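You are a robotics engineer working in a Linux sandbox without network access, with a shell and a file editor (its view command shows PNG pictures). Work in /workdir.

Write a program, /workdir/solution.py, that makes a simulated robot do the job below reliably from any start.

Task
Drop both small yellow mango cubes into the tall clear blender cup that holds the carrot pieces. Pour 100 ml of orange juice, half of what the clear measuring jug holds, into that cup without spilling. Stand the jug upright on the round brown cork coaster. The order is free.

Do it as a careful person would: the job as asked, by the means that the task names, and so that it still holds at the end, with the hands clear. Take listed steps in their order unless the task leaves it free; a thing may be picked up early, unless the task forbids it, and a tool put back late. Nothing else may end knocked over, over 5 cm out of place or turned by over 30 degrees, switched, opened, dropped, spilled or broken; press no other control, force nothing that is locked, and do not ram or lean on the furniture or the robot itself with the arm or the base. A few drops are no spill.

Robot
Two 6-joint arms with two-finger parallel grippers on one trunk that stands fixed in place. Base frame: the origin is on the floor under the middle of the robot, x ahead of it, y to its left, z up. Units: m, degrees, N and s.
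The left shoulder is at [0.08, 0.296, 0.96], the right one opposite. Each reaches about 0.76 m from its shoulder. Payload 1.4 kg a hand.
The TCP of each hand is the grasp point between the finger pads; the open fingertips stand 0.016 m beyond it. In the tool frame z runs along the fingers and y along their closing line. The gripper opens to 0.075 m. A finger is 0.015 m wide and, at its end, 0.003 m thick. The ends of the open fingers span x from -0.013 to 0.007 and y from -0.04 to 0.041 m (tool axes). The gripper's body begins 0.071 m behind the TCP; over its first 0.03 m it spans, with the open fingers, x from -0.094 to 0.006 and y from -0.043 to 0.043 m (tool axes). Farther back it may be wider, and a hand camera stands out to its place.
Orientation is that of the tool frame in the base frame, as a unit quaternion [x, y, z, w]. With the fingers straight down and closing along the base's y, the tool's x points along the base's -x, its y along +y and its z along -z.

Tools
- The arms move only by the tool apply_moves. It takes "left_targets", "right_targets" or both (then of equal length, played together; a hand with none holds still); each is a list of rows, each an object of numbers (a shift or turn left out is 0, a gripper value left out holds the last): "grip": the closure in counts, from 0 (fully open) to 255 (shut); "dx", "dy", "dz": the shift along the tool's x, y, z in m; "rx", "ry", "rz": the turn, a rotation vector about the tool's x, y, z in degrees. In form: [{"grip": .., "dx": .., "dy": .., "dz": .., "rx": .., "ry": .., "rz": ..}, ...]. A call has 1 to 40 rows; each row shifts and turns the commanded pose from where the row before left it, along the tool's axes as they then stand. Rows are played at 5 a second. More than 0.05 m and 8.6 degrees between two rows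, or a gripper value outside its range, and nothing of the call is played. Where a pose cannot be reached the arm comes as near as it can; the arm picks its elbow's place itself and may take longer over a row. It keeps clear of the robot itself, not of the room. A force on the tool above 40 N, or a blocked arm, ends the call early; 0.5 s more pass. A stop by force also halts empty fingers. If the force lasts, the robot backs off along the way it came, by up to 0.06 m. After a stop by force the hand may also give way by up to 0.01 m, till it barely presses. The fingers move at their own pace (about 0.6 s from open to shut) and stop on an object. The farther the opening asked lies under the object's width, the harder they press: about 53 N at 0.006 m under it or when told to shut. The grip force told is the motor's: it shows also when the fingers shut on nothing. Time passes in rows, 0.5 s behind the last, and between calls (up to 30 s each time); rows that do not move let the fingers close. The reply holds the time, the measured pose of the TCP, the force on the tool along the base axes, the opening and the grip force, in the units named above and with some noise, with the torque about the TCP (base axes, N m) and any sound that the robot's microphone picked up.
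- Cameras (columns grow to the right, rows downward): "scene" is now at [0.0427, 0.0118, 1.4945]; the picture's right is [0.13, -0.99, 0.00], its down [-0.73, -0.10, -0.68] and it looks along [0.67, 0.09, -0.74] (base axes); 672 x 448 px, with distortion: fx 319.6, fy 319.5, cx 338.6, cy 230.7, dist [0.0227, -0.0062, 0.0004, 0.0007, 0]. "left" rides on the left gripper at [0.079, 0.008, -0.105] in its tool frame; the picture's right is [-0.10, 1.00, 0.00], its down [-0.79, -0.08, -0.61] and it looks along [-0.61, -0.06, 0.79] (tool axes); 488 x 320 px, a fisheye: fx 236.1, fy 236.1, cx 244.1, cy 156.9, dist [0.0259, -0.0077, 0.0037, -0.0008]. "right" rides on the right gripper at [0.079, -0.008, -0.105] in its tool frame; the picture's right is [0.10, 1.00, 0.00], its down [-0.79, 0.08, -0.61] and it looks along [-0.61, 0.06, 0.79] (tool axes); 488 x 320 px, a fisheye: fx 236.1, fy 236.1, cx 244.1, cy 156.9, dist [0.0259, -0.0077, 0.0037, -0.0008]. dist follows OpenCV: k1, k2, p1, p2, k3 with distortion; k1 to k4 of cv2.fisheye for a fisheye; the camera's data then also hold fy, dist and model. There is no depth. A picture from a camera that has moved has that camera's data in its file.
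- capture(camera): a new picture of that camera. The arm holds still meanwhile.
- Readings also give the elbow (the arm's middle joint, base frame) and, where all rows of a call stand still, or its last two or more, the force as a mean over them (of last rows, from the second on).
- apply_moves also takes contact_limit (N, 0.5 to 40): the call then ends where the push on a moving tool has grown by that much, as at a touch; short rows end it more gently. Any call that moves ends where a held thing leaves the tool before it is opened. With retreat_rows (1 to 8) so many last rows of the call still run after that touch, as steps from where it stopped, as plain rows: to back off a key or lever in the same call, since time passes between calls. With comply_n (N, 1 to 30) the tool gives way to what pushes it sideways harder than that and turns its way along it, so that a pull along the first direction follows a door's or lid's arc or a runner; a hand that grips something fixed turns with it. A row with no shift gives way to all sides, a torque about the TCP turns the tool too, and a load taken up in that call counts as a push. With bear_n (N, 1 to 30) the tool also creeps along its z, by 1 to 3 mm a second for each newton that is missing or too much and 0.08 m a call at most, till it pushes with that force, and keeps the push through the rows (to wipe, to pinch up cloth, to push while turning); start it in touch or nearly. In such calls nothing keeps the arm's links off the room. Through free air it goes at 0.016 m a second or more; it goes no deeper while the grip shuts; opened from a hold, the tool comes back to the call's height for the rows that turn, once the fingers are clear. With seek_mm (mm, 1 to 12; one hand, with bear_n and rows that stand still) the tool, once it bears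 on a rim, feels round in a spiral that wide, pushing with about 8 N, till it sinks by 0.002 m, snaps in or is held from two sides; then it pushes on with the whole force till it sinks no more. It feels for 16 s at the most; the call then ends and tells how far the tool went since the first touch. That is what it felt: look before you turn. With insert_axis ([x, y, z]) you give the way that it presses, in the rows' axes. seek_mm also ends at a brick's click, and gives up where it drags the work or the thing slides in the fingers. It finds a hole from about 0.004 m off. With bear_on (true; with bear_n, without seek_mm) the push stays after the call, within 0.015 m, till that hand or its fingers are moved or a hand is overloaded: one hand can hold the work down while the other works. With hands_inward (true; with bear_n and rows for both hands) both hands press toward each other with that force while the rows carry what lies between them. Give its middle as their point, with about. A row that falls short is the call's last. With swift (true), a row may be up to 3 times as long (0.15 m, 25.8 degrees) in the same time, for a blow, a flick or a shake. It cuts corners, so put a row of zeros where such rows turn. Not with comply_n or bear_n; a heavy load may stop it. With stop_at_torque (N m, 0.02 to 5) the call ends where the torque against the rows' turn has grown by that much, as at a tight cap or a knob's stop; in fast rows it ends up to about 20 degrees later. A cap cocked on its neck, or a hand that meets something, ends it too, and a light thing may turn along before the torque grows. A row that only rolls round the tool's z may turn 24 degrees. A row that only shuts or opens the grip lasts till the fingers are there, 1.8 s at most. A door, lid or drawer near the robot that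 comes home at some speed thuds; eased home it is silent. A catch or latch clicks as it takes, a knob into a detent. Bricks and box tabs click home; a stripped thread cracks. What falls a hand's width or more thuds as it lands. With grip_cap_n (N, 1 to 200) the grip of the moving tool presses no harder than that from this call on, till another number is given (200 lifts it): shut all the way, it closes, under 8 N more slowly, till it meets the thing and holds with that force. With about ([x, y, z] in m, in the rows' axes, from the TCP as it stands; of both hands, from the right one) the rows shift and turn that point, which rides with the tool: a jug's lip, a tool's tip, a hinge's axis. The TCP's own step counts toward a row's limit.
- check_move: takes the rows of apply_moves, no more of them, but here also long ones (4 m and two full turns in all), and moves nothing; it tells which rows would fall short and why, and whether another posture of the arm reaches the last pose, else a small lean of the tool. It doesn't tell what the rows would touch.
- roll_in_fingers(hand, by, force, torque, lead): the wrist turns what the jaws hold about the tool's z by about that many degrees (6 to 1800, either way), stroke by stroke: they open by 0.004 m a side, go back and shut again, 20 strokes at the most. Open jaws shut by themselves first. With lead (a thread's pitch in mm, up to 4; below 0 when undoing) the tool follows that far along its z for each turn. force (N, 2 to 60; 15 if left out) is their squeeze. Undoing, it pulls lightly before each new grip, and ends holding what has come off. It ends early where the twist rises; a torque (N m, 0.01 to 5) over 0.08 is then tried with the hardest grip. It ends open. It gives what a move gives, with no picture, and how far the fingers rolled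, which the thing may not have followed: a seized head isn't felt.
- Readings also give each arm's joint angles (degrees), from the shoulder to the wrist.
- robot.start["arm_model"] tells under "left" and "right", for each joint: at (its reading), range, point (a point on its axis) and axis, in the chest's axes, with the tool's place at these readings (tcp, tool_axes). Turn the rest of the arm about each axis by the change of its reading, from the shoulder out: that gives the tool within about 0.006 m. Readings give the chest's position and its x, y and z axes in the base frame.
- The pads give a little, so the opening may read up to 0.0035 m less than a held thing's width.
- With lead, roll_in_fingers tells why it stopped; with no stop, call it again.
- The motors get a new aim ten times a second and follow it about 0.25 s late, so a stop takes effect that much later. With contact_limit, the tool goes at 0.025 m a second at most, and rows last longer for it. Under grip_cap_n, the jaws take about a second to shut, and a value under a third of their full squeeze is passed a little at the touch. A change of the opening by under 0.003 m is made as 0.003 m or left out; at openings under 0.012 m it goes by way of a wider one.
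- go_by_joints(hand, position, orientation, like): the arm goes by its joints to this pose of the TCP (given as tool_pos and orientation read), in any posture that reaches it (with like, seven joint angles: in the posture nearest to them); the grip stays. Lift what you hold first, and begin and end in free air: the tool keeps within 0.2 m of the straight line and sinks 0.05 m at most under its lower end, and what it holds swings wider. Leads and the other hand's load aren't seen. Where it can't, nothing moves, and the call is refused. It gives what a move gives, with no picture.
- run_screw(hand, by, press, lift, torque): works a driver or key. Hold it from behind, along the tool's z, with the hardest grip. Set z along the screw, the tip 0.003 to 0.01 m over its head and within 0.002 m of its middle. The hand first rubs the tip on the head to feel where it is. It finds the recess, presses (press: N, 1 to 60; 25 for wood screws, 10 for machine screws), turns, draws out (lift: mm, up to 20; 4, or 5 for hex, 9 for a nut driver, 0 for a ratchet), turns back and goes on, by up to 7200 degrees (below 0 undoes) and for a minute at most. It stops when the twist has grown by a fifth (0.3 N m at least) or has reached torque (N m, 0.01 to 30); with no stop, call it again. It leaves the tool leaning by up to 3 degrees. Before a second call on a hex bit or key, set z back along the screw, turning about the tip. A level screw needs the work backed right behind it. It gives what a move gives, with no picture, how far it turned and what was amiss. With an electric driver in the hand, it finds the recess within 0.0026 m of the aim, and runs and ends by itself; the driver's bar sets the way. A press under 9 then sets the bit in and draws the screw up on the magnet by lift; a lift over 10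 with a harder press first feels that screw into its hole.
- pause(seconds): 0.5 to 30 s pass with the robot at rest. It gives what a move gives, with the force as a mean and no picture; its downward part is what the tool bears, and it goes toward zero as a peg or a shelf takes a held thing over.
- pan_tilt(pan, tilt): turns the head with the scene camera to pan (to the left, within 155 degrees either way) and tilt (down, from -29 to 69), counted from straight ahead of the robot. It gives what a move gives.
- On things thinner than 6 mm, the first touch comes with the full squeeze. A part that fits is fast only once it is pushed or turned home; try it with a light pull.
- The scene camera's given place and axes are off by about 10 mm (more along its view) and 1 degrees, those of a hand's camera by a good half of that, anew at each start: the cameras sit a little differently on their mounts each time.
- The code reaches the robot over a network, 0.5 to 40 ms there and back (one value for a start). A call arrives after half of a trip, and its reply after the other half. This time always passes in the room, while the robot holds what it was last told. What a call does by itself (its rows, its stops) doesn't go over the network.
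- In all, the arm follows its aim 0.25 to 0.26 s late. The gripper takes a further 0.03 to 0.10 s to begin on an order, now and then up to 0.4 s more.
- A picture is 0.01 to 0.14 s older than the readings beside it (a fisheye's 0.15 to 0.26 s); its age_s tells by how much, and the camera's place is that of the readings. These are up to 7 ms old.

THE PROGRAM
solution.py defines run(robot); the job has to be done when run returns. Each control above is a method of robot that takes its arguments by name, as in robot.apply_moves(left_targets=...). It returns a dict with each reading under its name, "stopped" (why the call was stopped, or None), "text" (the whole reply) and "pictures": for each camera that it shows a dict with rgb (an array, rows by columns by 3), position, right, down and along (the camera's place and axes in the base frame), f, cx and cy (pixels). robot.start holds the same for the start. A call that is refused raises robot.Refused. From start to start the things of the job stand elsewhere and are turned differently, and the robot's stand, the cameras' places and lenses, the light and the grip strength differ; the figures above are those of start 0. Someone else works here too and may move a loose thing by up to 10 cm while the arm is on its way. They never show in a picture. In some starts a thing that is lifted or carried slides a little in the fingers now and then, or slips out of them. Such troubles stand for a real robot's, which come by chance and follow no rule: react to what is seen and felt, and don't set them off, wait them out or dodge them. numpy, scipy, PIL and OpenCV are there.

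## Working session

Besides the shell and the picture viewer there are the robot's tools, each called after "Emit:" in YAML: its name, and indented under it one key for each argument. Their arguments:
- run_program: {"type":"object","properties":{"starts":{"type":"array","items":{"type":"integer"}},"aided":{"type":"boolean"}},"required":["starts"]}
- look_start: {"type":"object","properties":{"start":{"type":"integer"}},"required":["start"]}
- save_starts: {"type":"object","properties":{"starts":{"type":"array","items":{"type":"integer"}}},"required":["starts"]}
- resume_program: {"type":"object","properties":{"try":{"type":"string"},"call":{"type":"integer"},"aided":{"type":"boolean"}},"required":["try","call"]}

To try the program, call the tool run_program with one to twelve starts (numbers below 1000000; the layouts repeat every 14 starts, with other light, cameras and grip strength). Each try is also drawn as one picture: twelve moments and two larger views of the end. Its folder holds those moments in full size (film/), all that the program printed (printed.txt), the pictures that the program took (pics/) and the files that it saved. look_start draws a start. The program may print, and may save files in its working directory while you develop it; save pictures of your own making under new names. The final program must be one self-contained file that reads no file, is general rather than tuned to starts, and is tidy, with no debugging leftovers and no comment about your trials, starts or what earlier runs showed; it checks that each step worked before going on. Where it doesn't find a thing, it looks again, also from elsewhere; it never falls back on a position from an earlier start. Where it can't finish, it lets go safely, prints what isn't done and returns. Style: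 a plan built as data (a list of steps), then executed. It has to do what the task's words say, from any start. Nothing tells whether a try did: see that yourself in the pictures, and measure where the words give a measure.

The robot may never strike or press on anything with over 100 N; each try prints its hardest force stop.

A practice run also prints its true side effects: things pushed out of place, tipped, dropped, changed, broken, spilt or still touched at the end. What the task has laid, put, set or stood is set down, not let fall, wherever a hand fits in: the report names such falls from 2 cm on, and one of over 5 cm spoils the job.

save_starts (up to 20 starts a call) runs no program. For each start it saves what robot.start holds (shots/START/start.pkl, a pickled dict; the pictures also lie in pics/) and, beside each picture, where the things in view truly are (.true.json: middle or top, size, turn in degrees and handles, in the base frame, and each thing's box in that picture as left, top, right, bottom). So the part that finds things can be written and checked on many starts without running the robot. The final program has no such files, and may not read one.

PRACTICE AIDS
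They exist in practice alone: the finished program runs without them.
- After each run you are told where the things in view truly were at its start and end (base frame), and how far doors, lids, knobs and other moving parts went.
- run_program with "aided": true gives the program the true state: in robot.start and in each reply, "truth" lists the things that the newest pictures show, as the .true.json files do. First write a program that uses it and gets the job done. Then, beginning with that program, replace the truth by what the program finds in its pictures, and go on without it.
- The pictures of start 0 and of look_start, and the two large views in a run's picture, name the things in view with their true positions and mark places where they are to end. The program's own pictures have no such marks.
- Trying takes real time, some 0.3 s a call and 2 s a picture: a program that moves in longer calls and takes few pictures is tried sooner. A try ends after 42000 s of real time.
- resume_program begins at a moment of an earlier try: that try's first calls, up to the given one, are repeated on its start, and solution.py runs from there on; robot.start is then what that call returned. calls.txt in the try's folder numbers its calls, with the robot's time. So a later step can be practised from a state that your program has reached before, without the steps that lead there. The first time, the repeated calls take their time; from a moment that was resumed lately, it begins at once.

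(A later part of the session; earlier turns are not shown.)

```bash
cd /workdir; ls runs runs/005_start2 dev dev/parts; cat runs/005_start2/out.txt; wc dev/parts/*
```

```text
dev:
base.py
common.py
e1.py
e2.py
e3.py
ed.py
hooks.py
kin.py
lab.py
parts
t1.py
t10.py
t2.py
t3.py
t4.py
t5.py
t6.py
t7.py
t8.py
t9.py
v2.pkl
vis.py

dev/parts:
10_head.py
20_view.py
30_find.py
40_arm.py
50_job.py

runs:
002_start10
002_start2
003_start2
004_start2
005_start2

runs/005_start2:
calls.txt
film
film.png
out.txt
pics
printed.txt
solution.py
views.pkl
#12 calibrate [  8.  -11.2  -5.2   1.1  -0.   -0.9] [-3.5  8.7  1.8  0.8 -1.7  0.6] [-1.  -1.  -2.1 -0.6  1.4 -0.3]
#13 survey  cup [521.7   1.7] juice [506.3 262.   32. ] coaster [ 355.2 -216.8] cubes [ 602.6 -105.6] [ 651.1 -311.2]
#13 cube_grasp right [ 602.6 -105.6  932. ] heading 30 pitch 54
#20 meeting_point  [ 604.8 -105.8  929.5] miss 0.3
#26 grip right 0 4 -> 0 2.5 [ 0.6  0.7 -2.9 -0.1 -0.1  0. ]
TROUBLE the fingers did not get the mango cube
#29 survey  cup [521.7   1.8] juice [506.3 262.   32. ] coaster [ 355.2 -216.8] cubes [ 651.  -310.5] [ 540.  -169.9]
#29 cube_grasp right [ 651.  -310.5  932. ] heading -1 pitch 52
#36 meeting_point  [ 653.9 -311.7  929.5] miss 0.4
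#48 grip right 0 4 -> 0.0211 5.6 [ 0.   0.5 -3.9  0.1  0.3  0.2]
#52 check_cup  True [521.6   1.5] [0.65, 0.2] [14.3  5.9]
#60 survey  cup [522.6   1.8] juice [506.3 262.   32. ] coaster [ 355.1 -216.8] cubes [ 539.  -169.7]
#64 find_handle  2 77 lead 0.17 [505.7 262.2  33.4] 221.8 ml TRUE [511. 273. 972.] 75.0 0
#66 find_handle  3 78 lead 0.49 [505.8 262.8  32.4] 214.1 ml TRUE [511. 273. 972.] 75.0 0
#66 plan_lifts left az 36.0 side 1 pours True [ 355.1 -216.8  906. ] -10
#77 grip left 0 15 -> 0.0081 39.0 [ 1.  -0.7  0.3  0.1 -0.3 -0.2]
#78 grip left 0 200 -> 0.0081 39.2 [ 1.  -0.7  0.3  0.1 -0.3 -0.2]
#80 find_held_jug  1.27 az 45.3 side 1 [-1.6 -0.  -3.4 -0.5  0.8  0.5] [ 510.3  280.8 1002.1] yaw 68 tilt 1.6 TRUE [ 507.  271. 1000.] 71.0 1
#85 check_cup  True [527.4   1.2] [0.62, 0.31] [ 2.3 17.1]
#86 find_held_jug  1.28 az 44.0 side 1 [-1.3 -0.  -3.3 -0.5  0.7  0.6] [ 646.7  113.1 1040.5] yaw 44 tilt 0.1 TRUE [ 640.  106. 1039.] 46.0 1
#91 place  left False 
#91 find_held_jug  1.05 az 40.4 side 1 [-0.8  0.  -2.2 -0.3  0.1  2.4] [ 644.8  105.  1104.9] yaw 43 tilt 34.6 TRUE [ 640.   97. 1103.] 44.0 34
#96 place  left False 
#96 find_held_jug  1.06 az 45.1 side 1 [-1.   0.  -3.1 -0.8  0.8 -0.7] [ 620.6   84.3 1158.2] yaw 40 tilt 54.1 TRUE [ 614.   77. 1155.] 44.0 54
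#102 place  left False 
#104 measure_tipped_juice  187.3 ml [-3.7 -0.1  0.1] 0.96 tilt 53.9 lip [10.3 10.4 31.8]  54
#106 place  left False 
#108 measure_tipped_juice  185.1 ml [-3.4  0.2  0. ] 1.00 tilt 56.7 lip [10.  11.1 30.2]  56
#110 place  left False 
#112 measure_tipped_juice  182.9 ml [-3.3  0.1  0.5] 0.97 tilt 59.3 lip [ 8.1 10.7 24.1]  59
#114 place  left False 
#116 measure_tipped_juice  184.3 ml [-3.1  0.2  0.5] 0.95 tilt 60.6 lip [ 8.3 10.7 22. ]  60
#118 place  left False 
#120 measure_tipped_juice  185.4 ml [-3.4  0.1  0.3] 0.95 tilt 61.7 lip [ 7.6 10.1 19.8]  61
#122 place  left False 
#124 measure_tipped_juice  185.6 ml [-3.   0.2  0.4] 0.96 tilt 62.8 lip [ 8.4 10.7 19.1]  62
#126 place  left False 
#128 measure_tipped_juice  183.9 ml [-3.   0.2  0.3] 0.94 tilt 63.4 lip [ 7.8 10.4 18.5]  63
#130 place  left False 
#132 measure_tipped_juice  179.6 ml [-2.8 -0.   0.5] 0.95 tilt 64.4 lip [ 7.1  9.2 18.3]  64
#134 place  left False 
#136 measure_tipped_juice  168.4 ml [-2.8  0.1  0.8] 0.99 tilt 65.4 lip [ 7.7 10.  18.8]  65
#138 place  left False 
#140 measure_tipped_juice  161.3 ml [-2.8  0.2  0.9] 0.97 tilt 66.4 lip [ 7.1 10.4 19. ]  66
#142 place  left False 
#144 measure_tipped_juice  148.5 ml [-2.6  0.2  0.5] 0.97 tilt 67.3 lip [ 7.4  9.7 18.6]  67
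#146 place  left False 
#148 measure_tipped_juice  136.0 ml [-2.5  0.2  1. ] 0.95 tilt 68.4 lip [ 7.7 10.2 17.5]  68
#150 place  left False 
#152 measure_tipped_juice  124.0 ml [-2.5  0.2  1. ] 0.95 tilt 69.0 lip [ 7.1  9.6 18.6]  69
#154 place  left False 
#156 measure_tipped_juice  110.4 ml [-2.2  0.1  1. ] 0.96 tilt 70.6 lip [ 8.3 10.2 17.3]  70
#158 place  left False 
#160 measure_tipped_juice  99.1 ml [-2.   0.2  1.1] 0.97 tilt 71.4 lip [ 7.6  9.8 17.5]  71
#162 place  left False 
#164 measure_tipped_juice  89.2 ml [-1.9  0.1  1.2] 0.96 tilt 72.3 lip [ 7.4 11.1 17.2]  72
#166 place  left False 
#168 measure_tipped_juice  98.9 ml [-3.3 -0.  -0.3] 0.95 tilt 54.3 lip [11.2  8.8 25.6]  54
#170 plan_lifts left az 45.1 side 1 pours False [ 355.1 -216.8  906. ] -20
#173 place  left 298 [-4.  -5.4 -3.8  0.3 -0.1  0.2]
#173 find_held_jug  1.16 az 40.3 side 1 [-0.2  0.  -1.5  7.5  1.4 -3.6] [ 372.2 -230.9 1008.5] yaw -12 tilt 8.0 TRUE [ 367. -231. 1005.] -10.0 7
#176 find_held_jug  1.15 az 35.6 side 1 [-0.1  0.  -1.6  8.6  1.7 -1.1] [ 367.9 -222.7  990. ] yaw -18 tilt 1.3 TRUE [ 363. -224.  987.] -18.0 1
#184 grip left 0.036 200 -> 0.0363 0.1 [-1.2 -2.1  4.3 -0.8 -0.1 -0.6]
#185 stand_jug [ 355.1 -216.8  906. ] t 266
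#190 survey  cup [540.4  12.4] juice [ 364.8 -203.9   21.4] coaster False cubes [ 386.  -222.9] [ 539.9 -169.8]
#194 place  right 357 [-5.  -1.1 -4.2 -0.1 -0.6  0.1]
#194 find_handle  2 -1 lead 0.43 [ 361.6 -201.9   20. ] 119.5 ml TRUE [ 376. -203.  978.] -3.0 0
#196 find_handle  3 -1 lead 0.48 [ 361.8 -201.5   19.7] 117.4 ml TRUE [ 376. -203.  978.] -3.0 0
  160   839  5743 dev/parts/10_head.py
  212  1459 10621 dev/parts/20_view.py
  224  1605 11201 dev/parts/30_find.py
  184  1154  9641 dev/parts/40_arm.py
  471  2733 23221 dev/parts/50_job.py
 1251  7790 60427 total
```

```bash
cd /workdir/dev; cat parts/10_head.py parts/20_view.py
```

```text
"""Drop the mango cubes into the blender cup, pour in 100 ml of juice, stand the jug on the coaster.

The head camera's picture of the speckled counter serves as a map. Each hand picture is matched to
it, which tells where that hand truly is. All places below are in the frame of that map.
"""
import heapq
import itertools

import cv2
import numpy as np
from numpy.linalg import inv, norm
from scipy import ndimage
from scipy.optimize import brentq, least_squares
from scipy.spatial.transform import Rotation

UP = np.array([0., 0., 1.])
TABLE = .9
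BOARD = TABLE + .021
COASTER_R, COASTER_H = .05, .006
CUP_R, CUP_H = .044, .19
JUG_H, JUG_FLOOR = .145, .0037
LIP = np.array([-.068, 0, JUG_H])       # the jug's frame: origin under its middle, x toward the handle
CUBE = .022
POUR_ML = 100


class Trouble(Exception):
    """A step did not work out."""


# ---------------------------------------------------------------- geometry

def rot(v):
    return cv2.Rodrigues(np.asarray(v, float))[0]


def spin(axis, degrees):
    return rot(np.asarray(axis, float) * np.radians(degrees))


def toward(degrees):
    a = np.radians(degrees)
    return np.stack([np.cos(a), np.sin(a), 0 * a], -1)


def bearing(v):
    return np.degrees(np.arctan2(v[1], v[0]))


def wrap(degrees):
    return (degrees + 180) % 360 - 180


def at(p, z):
    return np.array([p[0], p[1], z])


def pose(R, p):
    T = np.eye(4)
    T[:3, :3], T[:3, 3] = R, p
    return T


def aim(heading, pitch):
    """Tool axes with the fingers toward a heading, pitched below level, closing horizontally."""
    return spin(UP, heading) @ spin([0, 1, 0], pitch + 90)


def put(T, X):
    return np.asarray(X) @ T[:3, :3].T + T[:3, 3]


def shifted(T, d):
    return pose(T[:3, :3], T[:3, 3] + d)


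def nudged(T, v):
    return pose(rot(v[3:]) @ T[:3, :3], T[:3, 3] + v[:3])


def gap(A, B):
    """The nudge that takes pose B to pose A."""
    return np.r_[A[:3, 3] - B[:3, 3], Rotation.from_matrix(A[:3, :3] @ B[:3, :3].T).as_rotvec()]


def line(A, B, step=.015, turn=5.):
    """Evenly spaced poses after A, up to B."""
    d = gap(B, A)
    n = int(max(norm(d[:3]) / step, np.degrees(norm(d[3:])) / turn)) + 1
    part = np.arange(1, n + 1)[:, None] / n * d
    out = np.tile(A, (n, 1, 1))
    out[:, :3, :3] = Rotation.from_rotvec(part[:, 3:]).as_matrix() @ A[:3, :3]
    out[:, :3, 3] += part[:, :3]
    return out


def ring(r, z, n=48):
    return r * toward(np.arange(n) * 360 / n) + z * UP


def jug_r(z):
    """The jug's inner radius at a height over its foot."""
    return .0474 + .074 * z


class Kinematics:
    """One arm in closed form. Angles: swing, shoulder, elbow, wrist pitch, wrist yaw, roll."""

    def __init__(self, start, side):
        model, chest = start['arm_model'][side], np.array(start['chest position'])
        point, axis, now = np.array(model['point']) + chest, np.array(model['axis']), np.radians(model['at'])
        centre = point[5] + axis[5] * (axis[5] @ (point[6] - point[5]))
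        self.base = at(point[0], point[1, 2])
        self.out = norm(point[1] - self.base)
        self.links = norm([point[3] - point[1], point[4] - point[3], centre - point[4]], axis=1)
        self.crook = np.arccos((point[4, 2] - point[3, 2]) / self.links[1]) - now[1] - now[3]
        self.wrist = np.array(model['tool_axes']) @ (centre - model['tcp'] - chest)
        limits = np.radians(model['range'])
        limits[0] = np.sort(limits[0] * axis[0, 2])
        limits[5] -= np.pi / 2
        self.low, self.high = limits[[0, 1, 3, 4, 5, 6]].T

    def solve(self, T, offset=np.zeros(6)):
        """Joint angles for tool poses, and the degrees left to the nearest limit if they read less by an offset."""
        R, (upper, fore, link) = T[..., :3, :3], self.links
        W = T[..., :3, 3] + R @ self.wrist - self.base
        swing = np.arctan2(W[..., 1], W[..., 0])
        c, s = np.cos(swing)[..., None], np.sin(swing)[..., None]
        ahead, left = c * R[..., 0, :] + s * R[..., 1, :], c * R[..., 1, :] - s * R[..., 0, :]
        lean = np.arctan2(-R[..., 2, 2], ahead[..., 2]) + np.pi / 2
        r = np.hypot(W[..., 0], W[..., 1]) - self.out - link * np.sin(lean)
        z = W[..., 2] - link * np.cos(lean)
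        bend = np.arccos(np.clip((r * r + z * z - upper ** 2 - fore ** 2) / (2 * upper * fore), -1, 1))
        shoulder = np.arctan2(r, z) - np.arctan2(fore * np.sin(bend), upper + fore * np.cos(bend))
        elbow = bend - self.crook
        q = np.stack([swing, shoulder, elbow, lean - shoulder - elbow, np.arcsin(np.clip(left[..., 2], -1, 1)),
                      np.arctan2(left[..., 0], left[..., 1])], -1)
        room = np.degrees(np.minimum(q - offset - self.low, self.high - q + offset).min(-1))
        return q, np.minimum(room, np.degrees(bend - max(offset[2], 0)) - 12)

    def tool(self, q):
        Z, lean = rot(UP * q[0]), np.array([q[1], q[1] + q[2] + self.crook, q[1] + q[2] + q[3]])
        W = self.base + Z @ [self.out + self.links @ np.sin(lean), 0, self.links @ np.cos(lean)]
        R = Z @ rot([0, lean[2], 0]) @ rot([-q[4], 0, 0]) @ rot(UP * q[5])
        return pose(R, W - R @ self.wrist)

    def forearm(self, q):
        """Points from the elbow to the wrist."""
        a, b = q[..., 1, None], q[..., 1, None] + q[..., 2, None] + self.crook
        run = np.linspace(0, self.links[1], 4)
        r = self.out + self.links[0] * np.sin(a) + run * np.sin(b)
        z = self.links[0] * np.cos(a) + run * np.cos(b)
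        return self.base + np.stack([r * np.cos(q[..., 0, None]), r * np.sin(q[..., 0, None]), z], -1)

    def jacobian(self, T):
        q = self.solve(T)[0]
        here = self.tool(q)
        return np.array([gap(self.tool(q + d), here) for d in 1e-4 * np.eye(6)]).T / 1e-4


# ---------------------------------------------------------------- pictures and the map

CELL = .002
GRID = np.stack(np.broadcast_arrays(np.arange(.24, 1.1, CELL)[:, None], np.arange(-.8, .9, CELL), TABLE), -1)


def blur(image, sigma):
    return cv2.GaussianBlur(image, (0, 0), sigma)


def sample(image, uv):
    uv = np.asarray(uv, np.float32)
    out = cv2.remap(image, uv.reshape(-1, uv.shape[-2], 2), None, cv2.INTER_LINEAR)
    return out.reshape(uv.shape[:-1] + image.shape[2:])


def hit(T, rays, z=TABLE):
    d = rays @ T[:3, :3].T
    return T[:3, 3] + d * ((z - T[2, 3]) / np.minimum(d[:, 2], -1e-3))[:, None]


class View:
    """A picture with its lens, the camera pose that was told, and the pose T that was found."""

    def __init__(self, picture):
        self.rgb = np.asarray(picture['rgb'], np.float32)
        self.fisheye = picture.get('model') == 'fisheye'
        self.f = np.array([picture['f'], picture.get('fy', picture['f'])])
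        self.c = np.array([picture['cx'], picture['cy']])
        self.dist = np.array(picture.get('dist', np.zeros(5)), float)
        axes = np.array([picture['right'], picture['down'], picture['along']]).T
        self.told = pose(Rotation.from_matrix(axes).as_matrix(), picture['position'])
        self.T = self.told.copy()
        self.ties = None
        soft = blur(self.rgb, 1.5)
        grey = np.ptp(soft, axis=2) / (soft.max(2) + 20) < .27
        dark = ndimage.binary_opening((soft.max(2) < 72) & grey, np.ones((9, 9)))
        self.hidden = ndimage.maximum_filter(dark, 7).astype(np.float32)        # by the robot's hands
        self.stone = ndimage.minimum_filter(grey & ~dark, 5).astype(np.float32)
        cast = self.rgb[self.stone > 0].sum(0) + 1
        self.rgb = self.rgb * (cast.mean() / cast)
        r, g, b = np.moveaxis(blur(self.rgb, .6), 2, 0)
        light = (r + g + b) / 3 + 20
        self.warm = (r - b) / light                 # high on juice, cork, wood and fruit
        self.tint = ((r + b) / 2 - g) / light       # purple and red are above 0, green and yellow below

    def pixels(self, X, T=None):
        T, d = self.T if T is None else T, self.dist
        x, y, z = np.moveaxis((np.asarray(X) - T[:3, 3]) @ T[:3, :3], -1, 0)
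        if self.fisheye:
            r = np.hypot(x, y) + 1e-9
            a = np.minimum(np.arctan2(r, z), 1.5)
            k = a * np.polyval([*d[::-1], 1], a * a) / r
            return np.stack([x * k, y * k], -1) * self.f + self.c
        z = np.maximum(z, .5 * np.hypot(x, y) + 1e-9)
        x, y = x / z, y / z
        b = x * x + y * y
        k = np.polyval([d[4], d[1], d[0], 1], b) + 2 * (d[2] * y + d[3] * x)
        return np.stack([x * k + d[3] * b, y * k + d[2] * b], -1) * self.f + self.c

    def rays(self, uv):
        K = np.array([[self.f[0], 0, self.c[0]], [0, self.f[1], self.c[1]], [0, 0, 1]])
        flat = (cv2.fisheye if self.fisheye else cv2).undistortPoints(
            np.asarray(uv, float).reshape(-1, 1, 2), K, self.dist).reshape(-1, 2)
        d = np.c_[flat, np.ones(len(flat))]
        return d / norm(d, axis=1)[:, None]

    def plan(self, image, z=TABLE):
        """An image of this view as seen from above, for things at height z."""
        return sample(image, self.pixels(GRID + (z - TABLE) * UP))

    def grain(self):
        """The counter's speckles as seen from above, and where they show."""
        uv, d = self.pixels(GRID), GRID - self.T[:3, 3]
        sharp = (d * d).sum(-1) < -.009 * d[..., 2] * self.f[0]
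        seen = ((sample(self.stone, uv) > .9) & sharp).astype(np.float32)
        g = sample(self.rgb.mean(2), uv) * seen
        g = (blur(g, 1.1) / (blur(seen, 1.1) + 1e-4) - blur(g, 4) / (blur(seen, 4) + 1e-4)) * seen
        return g / np.sqrt(blur(g * g, 8) + 4), seen


def peak_offset(before, top, after):
    return .5 * (after - before) / np.maximum(2 * top - before - after, 1e-9)


def match_grain(ours, theirs, reach, least, half=12):
    """Pairs of counter points at which two plans show the same speckles."""
    size = 2 * half + 1
    cells = np.argwhere(cv2.blur(ours[1] * theirs[1], (size, size))[::6, ::6] > .8) * 6
    A, B, pairs = np.pad(ours[0], half), np.pad(theirs[0], reach + half), []
    for i, j in cells[::len(cells) // 500 + 1]:
        patch, area = A[i:i + size, j:j + size], B[i:i + size + 2 * reach, j:j + size + 2 * reach]
        score = cv2.matchTemplate(area, patch, cv2.TM_CCORR)
        _, top, _, (x, y) = cv2.minMaxLoc(score)
        if top > least * norm(patch) * norm(area[y:y + size, x:x + size]) and 0 < min(x, y) and max(x, y) < 2 * reach:
            move = [y + peak_offset(*score[y - 1:y + 2, x]) - reach, x + peak_offset(*score[y, x - 1:x + 2]) - reach, 0]
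            pairs.append([GRID[i, j], GRID[i, j] + CELL * np.array(move)])
    return np.array(pairs).reshape(-1, 2, 3)


class Map:
    """The counter as one picture shows it."""

    def __init__(self, view):
        self.view, self.grain = view, view.grain()

    def locate(self, view):
        """Correct a view's pose by its speckles; False, with the pose left as it was, if too few agree."""
        guess = view.T
        side = np.cross(UP, guess[:3, 2])
        for rise, nod in (0, 0), (0, .05), (0, -.05), (-.012, 0), (.012, 0), (0, .1), (0, -.1):
            view.T = nudged(guess, np.r_[rise * UP, nod * side / norm(side)])
            if all(self._refine(view, guess, reach) for reach in (20, 8, 3, 2)):
                return True
        view.T, view.ties = guess, None
        return False

    def _refine(self, view, guess, reach):
        pairs = match_grain(view.grain(), self.grain, reach, .45 if reach > 3 else .55)
        if len(pairs) >= 12 and reach > 3:
            pairs = pairs[cv2.findHomography(pairs[:, 0, :2], pairs[:, 1, :2], cv2.RANSAC, .003)[1].ravel() > 0]
        if len(pairs) < 12:
            return False
        rays, spread = view.rays(view.pixels(pairs[:, 0])), np.repeat([.0075, .035], 3)

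        def misfit(x):
            d = put(inv(nudged(guess, x)), pairs[:, 1])
            far = norm(d, axis=1)[:, None]
            return np.r_[((d - rays * far) / (.0004 + .001 * far)).ravel(), x / spread]

        fit = least_squares(misfit, gap(view.T, guess), loss='cauchy', f_scale=2, x_scale=spread)
        good = norm(fit.fun[:-6].reshape(-1, 3), axis=1) < 2.5
        view.T = nudged(guess, fit.x)
        view.ties = rays[good], self.view.rays(self.view.pixels(pairs[:, 1]))[good]
        return reach > 3 or good.sum() > max(40, .6 * len(good))

    def level(self, views):
        """Correct the map's own camera pose, so that all views agree on one flat counter."""
        views = [v for v in views if v.ties]
        noise = [.001 + .0004 / norm(hit(self.view.T, v.ties[1]) - v.T[:3, 3], axis=1)[:, None] for v in views]

        def misfit(x):
            eye, out = nudged(self.view.told, x[:6]), [x[:6] / np.repeat([.008, .012], 3)]
            for v, y, sigma in zip(views, x[6:].reshape(-1, 6), noise):
                d = put(inv(nudged(v.told, y)), hit(eye, v.ties[1]))
                out += [((d / norm(d, axis=1)[:, None] - v.ties[0]) / sigma).ravel(), y / np.repeat([.008, .05], 3)]
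            return np.concatenate(out)

        fit = least_squares(misfit, np.concatenate([gap(v.T, v.told) for v in [self.view] + views]))
        for v, y in zip([self.view] + views, fit.x.reshape(-1, 6)):
            v.T = nudged(v.told, y)
        self.grain = self.view.grain()


def find_mount(views, told, opening):
    """A hand camera's pose in the tool frame, from the outline of the open fingers."""
    points, outward = [], []
    for side in 1, -1:
        y = side * opening / 2
        points += [np.linspace([.0065, y + side * .0075, -.005], [.0065, y + side * .0225, -.047], 20),
                   np.linspace([-.001, y, .0095], [-.028, y, -.0185], 20)]
        outward += [[0, side, 0]] * 20 + [[0, -side, 0]] * 20
    points, outward, shift = np.concatenate(points), np.array(outward), np.zeros(3)
    light = np.mean([np.log(np.clip(v.rgb.max(2), 30, 130)) for v in views], 0)
    for step, n in (.002, 9), (.001, 3), (.0003, 4):
        grid = np.mgrid[-n:n + 1, -n:n + 1, -n:n + 1].reshape(3, -1).T * [step, step, 2 * step]
        tries, image = shift + grid @ told[:3, :3].T, blur(light, max(.6, step * 1000))
        outside, inside = (sample(image, views[0].pixels(points + k * outward - tries[:, None], told))
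                           for k in (max(step, .0006), -max(step, .0006)))
        shift = tries[(outside - inside).mean(1).argmax()]
    return shifted(told, shift)


def find_edges(view, image, uv, reach, least, n=80):
    """Where an image falls off near the outline of these pixels: the points and their outward normals."""
    hull = cv2.convexHull(uv.astype(np.float32))[:, 0].astype(float)
    side = np.roll(hull, -1, 0) - hull
    run = np.r_[0, np.cumsum(norm(side, axis=1))]
    along = (np.arange(n) + .5) * run[-1] / n
    i = np.searchsorted(run, along) - 1
    tangent = side[i] / norm(side[i], axis=1)[:, None]
    point, normal = hull[i] + tangent * (along - run[i])[:, None], tangent[:, ::-1] * [1, -1]
    out = np.arange(-reach - 1, reach + 1.01, .5)
    profile = np.mean([sample(image, (point + k * tangent)[:, None] + normal[:, None] * out[:, None])
                       for k in (-1, 0, 1)], 0)
    fall = -2 * ndimage.gaussian_filter1d(profile, 2, axis=1, order=1, mode='nearest')
    k = fall[:, 2:-2].argmax(1) + 2
    before, top, after = (fall[np.arange(n), k + j] for j in (-1, 0, 1))
    edge = point + normal * (out[k] + .5 * peak_offset(before, top, after))[:, None]
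    ok = (top > least) & (top >= before) & (top >= after)
    ok &= (edge > 3).all(1) & (edge < np.array(image.shape[::-1]) - 4).all(1)
    ok &= sample(view.hidden, edge) == 0
    return edge[ok], normal[ok]


def fit_outline(sights, shape, guess, spread, reaches=(8, 4, 2.5), least=.03):
    """Fit a convex shape to its outline in (view, image) pairs: its parameters, and the share of outline seen."""
    guess, spread = np.array(guess, float), np.array(spread, float)
    x = guess
    for reach in reaches:
        seen = [find_edges(view, image, view.pixels(shape(x)), reach, least) for view, image in sights]

        def misfit(y):
            X = shape(y)
            off = [(view.pixels(X) @ n.T).max(0) - (e * n).sum(1) for (view, _), (e, n) in zip(sights, seen)]
            return np.concatenate(off + [.3 * (y - guess) / spread])

        fit = least_squares(misfit, x, loss='cauchy', f_scale=reach / 5, x_scale=spread)
        x = fit.x
    return x, (np.abs(fit.fun[:-len(x)]) < 1).sum() / 80 / len(sights)
```

```bash
cd /workdir/dev; cat parts/30_find.py
```

```text
# ---------------------------------------------------------------- finding things

CUP_SHAPE = [(.003, .023), (.012, .029), (.04, .034), (.1, .040), (.165, .0445), (CUP_H, CUP_R)]   # height, radius
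CUP_POINTS = np.concatenate([ring(r, z) for z, r in CUP_SHAPE])
SCALE = [(.037, -112, -78), (.0525, -112, -102), (.0673, -112, -78), (.081, -112, -102),
         (.095, -112, -78), (.108, -112, -102), (.121, -112, -68)]      # the jug's red marks: height, from, to
MARKS = np.concatenate([(jug_r(z) + .002) * toward(np.arange(a + .5, b, 1.5)) + z * UP for z, a, b in SCALE])
RIM = (jug_r(JUG_H) + .001) * toward(np.arange(-156, 157, 3.)) + JUG_H * UP
IN_REACH = (GRID[..., 0] < .86) & (np.abs(GRID[..., 1]) < .7)


def summits(score, count, apart):
    """The highest separate peaks of a plan image, as counter points."""
    score, found = score * IN_REACH, []
    while len(found) < count and score.max() > 0:
        found.append(GRID.reshape(-1, 3)[score.argmax()])
        score = score * (norm(GRID - found[-1], axis=-1) > apart)
    return found


def disc_mean(image, outer, inner=0.):
    n = int(outer / CELL)
    r = np.hypot(*np.mgrid[-n:n + 1, -n:n + 1]) * CELL
    kernel = ((r <= outer) & (r >= inner)).astype(np.float32)
    return cv2.filter2D(image.astype(np.float32), -1, kernel / kernel.sum())


def juice_ml(level, up=UP):
    """What the jug holds under a level; the level is measured along up, given in the jug's frame."""
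    z = JUG_FLOOR + (np.arange(2000) + .5) / 2000 * (JUG_H - JUG_FLOOR)
    c = np.clip((level - z * up[2]) / (norm(up[:2]) + 1e-4) / jug_r(z), -1, 1)
    return 1e6 * (JUG_H - JUG_FLOOR) * np.mean(jug_r(z) ** 2 * (np.arccos(-c) + c * np.sqrt(1 - c * c)))


def juice_level(ml, up=UP):
    return brentq(lambda level: juice_ml(level, up) - ml, -.16, .16)


def juice_points(level, up=UP):
    """The wetted part of the wall, in the jug's frame."""
    foot, top = ring(jug_r(JUG_FLOOR), JUG_FLOOR, 120), ring(jug_r(JUG_H), JUG_H, 120)
    wet = (level - foot @ up) / ((top - foot) @ up)
    keep = wet >= min(0, np.sort(wet)[-9])
    foot, rise = foot[keep], ((top - foot) * np.clip(wet, 0, 1)[:, None])[keep]
    return np.concatenate([foot + k * rise for k in (0, .25, .5, .75, 1)])


def standing_juice(x, foot=TABLE):
    return np.r_[ring(jug_r(JUG_FLOOR), JUG_FLOOR), ring(jug_r(x[2]), x[2])] + at(x, foot)


def juicy(view):
    """Warmth, with the glare of a lamp on the juice counted in."""
    glare = ndimage.binary_opening(view.rgb.min(2) > 215, np.ones((4, 4)))
    return np.maximum(view.warm, .65 * blur(glare.astype(np.float32), .8))


def fit_juice(views, guess, foot=TABLE, reaches=(8, 4, 2.5)):
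    return fit_outline([(v, juicy(v)) for v in views], lambda x: standing_juice(x, foot), guess, [.02] * 3, reaches)


def fit_coaster(views, guess):
    disc = np.r_[ring(COASTER_R, TABLE + .001), ring(COASTER_R, TABLE + COASTER_H)]
    x, seen = fit_outline([(v, v.warm) for v in views], lambda y: disc * [y[2], y[2], 1] + at(y, 0), at(guess, 1),
                          [.02, .02, .003])
    return x[:2], seen


def find_discs(view):
    """The juice in the standing jug as (x, y, level), and the coaster's middle; None for what doesn't show."""
    tan = view.plan(((juicy(view) > .25) & (np.abs(view.tint + .02) < .07)).astype(np.float32), TABLE + .012)
    grey = np.log(view.rgb.mean(2) + 20)
    rough = np.abs(blur(grey, .6) - blur(grey, 1.8))
    juice = coaster = None
    for p in summits(disc_mean(tan, .054) - disc_mean(tan, .08, .064) - .25, 6, .07):
        inside, around = (view.pixels(np.r_[ring(r, .01), ring(r + .015, .01)] + p) for r in (.015, .085))
        roughness = np.median(sample(rough, inside)) / (np.median(sample(rough, around)) + 1e-4)
        if np.percentile(sample(view.warm, inside), 60) - roughness > .37:
            x, seen = fit_juice([view], at(p, .025))
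            if juice is None and seen > .55 and .006 < x[2] < .07:
                juice = x
        else:
            x, seen = fit_coaster([view], p)
            if coaster is None and seen > .5 and np.median(sample(view.tint, inside)) < 0:
                coaster = x
    return juice, coaster


def mark_contrast(view, points, up):
    """How well a red stroke, narrow along up, shows at these points: from -1 to 1."""
    tint = blur(view.tint, .5)
    on, over, under = (sample(tint, view.pixels(points + k * up)) for k in (0, .0055, -.0055))
    calm = np.exp(-((over - under) / .05) ** 2) * (1 - sample(view.hidden, view.pixels(points)))
    return np.tanh((on - (over + under) / 2) / .04) * calm


def find_handle(views, place, foot=TABLE):
    """The way the jug's handle points, read off its scale, and by how much that beats any other way."""
    yaws = np.arange(0, 360, 1.)
    points = np.array([MARKS @ spin(UP, yaw).T for yaw in yaws])
    outward = points * [1, 1, 0] / norm(points[..., :2], axis=-1, keepdims=True)
    points, score = points + at(place, foot), 0
    for view in views:
        ray = points - view.T[:3, 3]
        facing = np.abs((ray * outward).sum(-1)) / norm(ray[..., :2], axis=-1)
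        score = score + (mark_contrast(view, points, UP) * np.minimum(1.5 * facing, 1)).mean(1)
    score = ndimage.gaussian_filter1d(score, 1.5, mode='wrap')
    best = yaws[score.argmax()]
    return wrap(best), score.max() - score[np.abs(wrap(yaws - best)) > 45].max()


def find_held_jug(view, guess, grip):
    """The jug's pose in the fingers, from its rim and scale, searched round a guess; and how well they show."""
    light = np.log(view.rgb[..., 0] + 10)
    rim, marks, up = put(guess, RIM) - grip, put(guess, MARKS) - grip, guess[:3, 2]
    out = grip - guess[:3, 3] - up * (up @ (grip - guess[:3, 3]))
    axes = np.array([out / norm(out), np.cross(up, out) / norm(out), up])
    spread, dice = np.array([.0015, .006, .007, .09, .06, .08]), np.random.default_rng(0)

    def rate(x, soft):
        R = Rotation.from_rotvec((x * spread)[:, 3:] @ axes).as_matrix()
        origin, ups = (grip + (x * spread)[:, :3] @ axes)[:, None], (R @ up)[:, None]
        edge = rim @ R.transpose(0, 2, 1) + origin
        over, under = (view.pixels(edge + k * ups) for k in (.0007 * soft, -.0007 * soft))
        step = sum(np.tanh((sample(image, over) - sample(image, under)) / size)
                   for image, size in ((blur(light, .7 * soft), .06), (blur(view.tint, .7 * soft), .008)))
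        step = step * (1 - sample(view.hidden, over)) * (1 - sample(view.hidden, under))
        return step.mean(1) + mark_contrast(view, marks @ R.transpose(0, 2, 1) + origin, ups).mean(1)

    crowd = np.r_[dice.normal(size=(1500, 6)), .25 * dice.normal(size=(300, 6))]
    for soft in np.geomspace(5, 1.2, 24):
        score = rate(crowd, soft)
        best = crowd[np.argsort(.006 * (crowd ** 2).sum(1) - score)[:40]]
        a, b, c = best[dice.integers(40, size=(3, 260))]
        crowd = np.r_[best, a + .5 * (b - c) + .01 * dice.normal(size=a.shape)]
    x = best[0] * spread
    move = pose(rot(x[3:] @ axes), grip + x[:3] @ axes) @ pose(np.eye(3), -grip)
    return move @ guess, rate(best[:1], 1.2)[0]


def measure_tipped_juice(view, jug, ml):
    """From the outline of the juice in a tipped jug: the ml, how far the jug is off, and the share seen."""
    up = jug[2, :3]
    across = np.cross(UP, up) / norm(up[:2])

    def plane(x):
        return x[0], rot(x[1] * across) @ up

    def shape(x):
        return put(shifted(jug, x[2:]) @ pose(rot(-x[1] * across), np.zeros(3)), juice_points(*plane(x)))

    x, seen = fit_outline([(view, view.warm)], shape, [juice_level(ml, up), 0, 0, 0, 0],
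                          [.01, .002, .0006, .0006, .0006], (14, 7, 3, 2.5))
    return juice_ml(*plane(x)), x[2:], seen


def fit_cup(views, guess, reaches=(8, 4, 2.5)):
    sights = [(v, np.clip(blur(v.tint, .7), 0, .06)) for v in views]
    x, seen = fit_outline(sights, lambda y: CUP_POINTS * [y[2], y[2], 1] + at(y, TABLE), at(guess, 1),
                          [.02, .02, .02], reaches, .004)
    return x[:2], seen


def find_cup(view):
    """The middle of the purple-tinted cup with carrot in its foot, or None."""
    purple = ((view.tint > .018) & (view.hidden == 0)).astype(np.float32)
    glass = purple * (view.warm < .2)
    carrot = ((view.tint > .05) & (view.warm > .4)).astype(np.float32)
    score = disc_mean(view.plan(carrot, TABLE + .04), .024) * disc_mean(view.plan(purple, TABLE + .01), .024)
    score *= disc_mean(view.plan(glass, TABLE + .15), .04)
    score *= 1 - disc_mean(view.plan(purple, TABLE + .01), .06, .04)
    fits = [fit_cup([view], p) for p in summits(score - .05, 3, .08)]
    return next((x for x, seen in fits if seen > .4), None)


def yellow_blobs(view):
    """Patches of mango colour: the direction to each one's middle, and the angle that it spans."""
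    r, g, b = np.moveaxis(view.rgb, 2, 0)
    yellow = ndimage.binary_opening((view.tint < -.07) & (view.warm > .5), np.ones((2, 2)))
    blobs = []
    for outline in cv2.findContours(yellow.astype(np.uint8), cv2.RETR_EXTERNAL, cv2.CHAIN_APPROX_SIMPLE)[0]:
        patch = cv2.fillConvexPoly(np.zeros(yellow.shape, np.uint8), cv2.convexHull(outline), 1) > 0
        own = patch & yellow
        if own.sum() >= max(12, .7 * patch.sum()) and np.median((g - b)[own] / np.maximum(r - b, 1)[own]) < .76:
            middle = np.argwhere(patch).mean(0)[::-1]
            ray, right, down = view.rays([middle, middle + [1, 0], middle + [0, 1]])
            blobs.append((view.T[:3, :3] @ ray, np.sqrt(patch.sum() * norm(np.cross(right - ray, down - ray)))))
    return blobs


def find_cubes(view):
    """The middles of cube-sized patches, taken to lie as high as the board; the likeliest first."""
    eye, found = view.T[:3, 3], []
    for ray, angle in yellow_blobs(view):
        far = (BOARD + CUBE / 2 - eye[2]) / min(ray[2], -1e-3)
        if .6 < angle * far / CUBE < 1.6 and IN_REACH[cell(eye + far * ray)]:
            found.append((abs(angle * far - 1.1 * CUBE), eye + far * ray))
    return [p for _, p in sorted(found, key=lambda item: item[0])]


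def sight_cube(view, guess, within):
    """The ray (origin, direction) to a cube-sized patch near a guess, or None."""
    eye = view.T[:3, 3]
    far = norm(guess - eye)
    near = [ray for ray, angle in yellow_blobs(view)
            if norm(eye + far * ray - guess) < within and .6 < angle * far / CUBE < 1.7]
    return (eye, max(near, key=lambda ray: ray @ (guess - eye))) if near else None


def cell(X):
    """The plan's indices of points."""
    ij = np.round((X[..., :2] - GRID[0, 0, :2]) / CELL).astype(int)
    return tuple(np.moveaxis(np.clip(ij, 0, np.array(GRID.shape[:2]) - 1), -1, 0))


def meeting_point(sights, z, firm):
    """The point nearest to these (origin, direction) rays, drawn toward height z; and the widest miss."""
    across = [np.eye(3) - np.outer(d, d) for _, d in sights]
    weight = [(.2 * d[2] / (o[2] - z)) ** 2 if o[2] - z > .2 else 1 for o, d in sights]
    A = sum(w * a for w, a in zip(weight, across)) + firm * np.outer(UP, UP)
    p = np.linalg.solve(A, sum(w * a @ o for w, a, (o, _) in zip(weight, across, sights)) + firm * z * UP)
    return p, max(norm(a @ (p - o)) for a, (o, _) in zip(across, sights))
```

```bash
cd /workdir/dev; cat parts/40_arm.py
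```

```text
# ---------------------------------------------------------------- the arms

HAND = np.array([[-.002, .02, .002, .012], [-.002, -.02, .002, .012], [-.017, .028, -.03, .024],
                 [-.017, -.028, -.03, .024], [-.02, .03, -.068, .03], [-.02, -.03, -.068, .03],
                 [-.068, .03, -.07, .03], [-.068, -.03, -.07, .03], [-.044, 0, -.115, .045],
                 [-.044, 0, -.166, .05], [-.1, 0, -.166, .04], [.035, 0, -.125, .015],
                 [.087, 0, -.115, .026]])       # balls (x, y, z, r) round fingers, wrist and, last, the camera
JUG_BALLS = np.array([[0, 0, .055, .055], [0, 0, .105, .064], [.088, 0, .05, .02], [.088, 0, .11, .02],
                      [-.058, 0, .135, .014]])
GIVE = np.radians([0, 2.2, 3.8, 17, 17, 15])    # how far each joint yields to the full jug, per metre of lever
ROOM, CLEAR = 4, .025                           # degrees kept from joint limits, metres kept from things


class Arm:
    """One arm: takes poses in the map's frame and allows for how far it truly lies from its readings."""

    def __init__(self, job, side):
        self.job, self.side, self.kin = job, side, Kinematics(job.reading, side)
        self.sign = 1 if side == 'left' else -1
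        self.command = self.goal = self.read()
        self.mount = self.told_mount = inv(self.command) @ View(job.reading['pictures'][side]).told
        self.bias = np.zeros(12)        # six joint offsets, then a shift and a turn of the tool
        self.doubt = np.diag(np.repeat([.035, .008, .012], [6, 3, 3]) ** 2)
        self.jug = None                 # the jug's pose in the tool frame while this hand has it
        self.load = 0.                  # the weight that it bears, in full jugs
        self.trim = np.zeros(6)         # what settling has added to the joints' aims
        self.home = pose(aim(-10 * self.sign, 56), [.24, .47 * self.sign, 1.11])

    def sense(self, name):
        return np.array(self.job.reading[f'{self.side}_{name}'])

    def read(self):
        return pose(Rotation.from_quat(self.sense('orientation')).as_matrix(), self.sense('tool_pos'))

    def _effect(self, T):
        return np.c_[self.kin.jacobian(T), np.eye(6)]

    def where(self):
        T = self.read()
        return nudged(T, self._effect(T) @ self.bias)

    def as_read(self, T):
        return nudged(T, -self._effect(nudged(T, -self._effect(T) @ self.bias)) @ self.bias)

    def snap(self):
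        view = View(self.job.robot.capture(camera=self.side)['pictures'][self.side])
        view.read = view.told @ inv(self.told_mount)
        return view

    def place(self, view):
        """Give a picture of this hand its true pose, as far as the map shows it."""
        view.told = view.read @ self.mount
        view.T = nudged(view.read, self._effect(view.read) @ self.bias) @ self.mount
        return self.job.map.locate(view)

    def learn(self, view):
        """Update the bias from a located picture (a Kalman step)."""
        H = self._effect(view.read)
        P = self.doubt + np.diag(np.repeat([.007, .001, .002], [6, 3, 3]) ** 2)
        gain = P @ H.T @ inv(H @ P @ H.T + np.diag(np.repeat([.0003, .001], 3) ** 2))
        self.bias = self.bias + gain @ (gap(view.T @ inv(self.mount), view.read) - H @ self.bias)
        self.doubt = P - gain @ H @ P

    def look(self):
        view = self.snap()
        if self.place(view):
            self.learn(view)
        return view

    def _send(self, rows, **options):
        reply = self.job.reading = self.job.robot.apply_moves(**{f'{self.side}_targets': rows}, **options)
        if reply['stopped'] or 'out of reach' in reply['text']:
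            self.goal, self.trim = self.where(), np.zeros(6)
            self.command = self.read() if 'now the measured one' in reply['text'] else self._aim_for(self.goal)
            raise Trouble(reply['stopped'] or f'the {self.side} arm fell short')

    def _aim_for(self, T):
        """The command that brings the tool to T, against the sag under its load."""
        T = self.as_read(T)
        q = self.kin.solve(T)[0] + self.trim
        if self.load:
            lever = T[:3, :3] @ put(self.jug, .045 * UP)
            q = q + self.load * GIVE * (self.kin.jacobian(T).T @ np.r_[UP, np.cross(lever, UP)])
        q[2] = max(q[2], np.radians(9) - self.kin.crook)
        return self.kin.tool(np.clip(q, self.kin.low + .01, self.kin.high - .01))

    def follow(self, poses, step=.03, turn=7., rest=0):
        """Go through these poses in straight lines, easing in and out, by at most step and turn a row."""
        path = np.concatenate([line(A, B) for A, B in zip([self.goal] + list(poses), poses)])
        aims = [self.command] + [self._aim_for(T) for T in path]
        hops = np.array([gap(B, A) for A, B in zip(aims, aims[1:])])
        run = np.r_[0, np.cumsum(np.maximum(norm(hops[:, :3], axis=1) / step,
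                                            np.degrees(norm(hops[:, 3:], axis=1)) / turn) + 1e-9)]
        count = int(run[-1]) + 3
        pace = np.minimum(np.minimum(np.arange(count), np.arange(count)[::-1]) + 1, 3)
        rows, last = [], self.command
        for place in np.interp(np.cumsum(pace) / pace.sum() * run[-1], run, np.arange(len(run))):
            i = min(int(place), len(hops) - 1)
            T = nudged(aims[i], hops[i] * (place - i))
            d, last = gap(inv(last) @ T, np.eye(4)), T
            rows.append(dict(zip(('dx', 'dy', 'dz', 'rx', 'ry', 'rz'), np.r_[d[:3], np.degrees(d[3:])].tolist())))
        rows += [{'dz': 0.}] * rest
        self.command, self.goal = last, path[-1]
        for i in range(0, len(rows), 40):
            self._send(rows[i:i + 40])

    def settle(self, T, within=.0012):
        """Go to T, and push on against the joints' friction and sag until the tool is there."""
        self.follow([T], .01, 3)
        for _ in range(4):
            off = gap(self.as_read(T), self.read())
            if norm(off[:3]) < within and norm(off[3:]) < 6 * within:
                break
            lag = self.kin.solve(self.as_read(T))[0] - self.kin.solve(self.read())[0]
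            self.trim = np.clip(self.trim + .8 * lag, -.06, .06)
            self.follow([T], .01, 3)

    def grip(self, opening, force=200):
        self._send([{'grip': round(255 * (1 - opening / .075))}, {'dz': 0.}], grip_cap_n=force)
        return float(self.sense('opening'))

    def balls(self, T, jug=None):
        """Balls round the hand, what it holds and the forearm, at tool poses: their middles and radii."""
        own = HAND if jug is None else np.r_[HAND, np.c_[put(jug, JUG_BALLS[:, :3]), JUG_BALLS[:, 3]]]
        middles = own[:, :3] @ np.swapaxes(T[..., :3, :3], -1, -2) + T[..., None, :3, 3]
        return np.concatenate([middles, self.kin.forearm(self.kin.solve(T)[0])], -2), np.r_[own[:, 3], [.05] * 4]

    def room(self, T):
        """The degrees left to the nearest joint limit at tool poses."""
        T = np.array(T)
        T[..., :3, 3] -= self.bias[6:9]
        T[..., :3, :3] = rot(-self.bias[9:]) @ T[..., :3, :3]
        return self.kin.solve(T, self.bias[:6])[1]

    def clearance(self, T, jug=None):
        other = self.job.other(self)
        balls = self.balls(T, jug)
        return np.minimum(self.job.clearance(*balls), balls_apart(*balls, *other.balls(other.where(), other.jug)))

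    def route(self, goal):
        """The poses of a short clear way to the goal (A* over a lattice); a held jug stays upright."""
        nodes = [self.goal, goal]
        for T, back, rise in itertools.product(nodes[:2], (0, .05, .12), (0, .04, .1)):
            nodes.append(shifted(T, rise * UP - back * toward(bearing(T[:3, 2]))))
        for swing, far, z in itertools.product(range(-75, 76, 15), (.28, .38, .48, .56), (1.02, 1.07, 1.125, 1.18)):
            turns = [aim(swing, 20), aim(swing, 45)] if self.jug is None else \
                [spin(UP, swing + off - bearing(goal[:3, 2])) @ goal[:3, :3] for off in (-30, 0, 30)]
            nodes += [pose(R, at(self.kin.base + far * toward(swing), z)) for R in turns]
        nodes = np.array(nodes)
        room, clear = self.room(nodes), self.clearance(nodes, self.jug)

        def allowed(poses):
            """Near the two ends, as little leeway will do as they have themselves."""
            away = norm(poses[:, None, :3, 3] - nodes[:2, :3, 3], axis=-1)
            need = np.minimum(CLEAR, (clear[:2] - .004 + .2 * away).min(1))
            return (self.room(poses) > min(ROOM, *room[:2] - 1)) & (self.clearance(poses, self.jug) > need)

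        def length(a, b):
            d = gap(nodes[a], nodes[b])
            return norm(d[:3]) + .1 * norm(d[3:]) + .03

        usable, done, queue = np.flatnonzero(allowed(nodes)), set(), [(0, 0, [0])]
        while queue:
            _, spent, way = heapq.heappop(queue)
            if way[-1] in done or len(way) > 1 and not allowed(line(nodes[way[-2]], nodes[way[-1]])).all():
                continue
            if way[-1] == 1:
                return nodes[way[1:]]
            done.add(way[-1])
            for i in set(usable) - done:
                cost = spent + length(way[-1], i)
                heapq.heappush(queue, (cost + (i != 1) * length(i, 1), cost, way + [i]))
        raise Trouble(f'the {self.side} arm has no clear way')

    def travel(self, goal):
        self.trim = np.zeros(6)
        self.follow(self.route(goal), *((.03, 7) if self.jug is None else (.018, 5)))


def balls_apart(middles, radii, others, their_radii):
    """The least gap between each set of balls and one other set."""
    return (norm(middles[..., None, :] - others, axis=-1) - radii[:, None] - their_radii).min((-1, -2))
```

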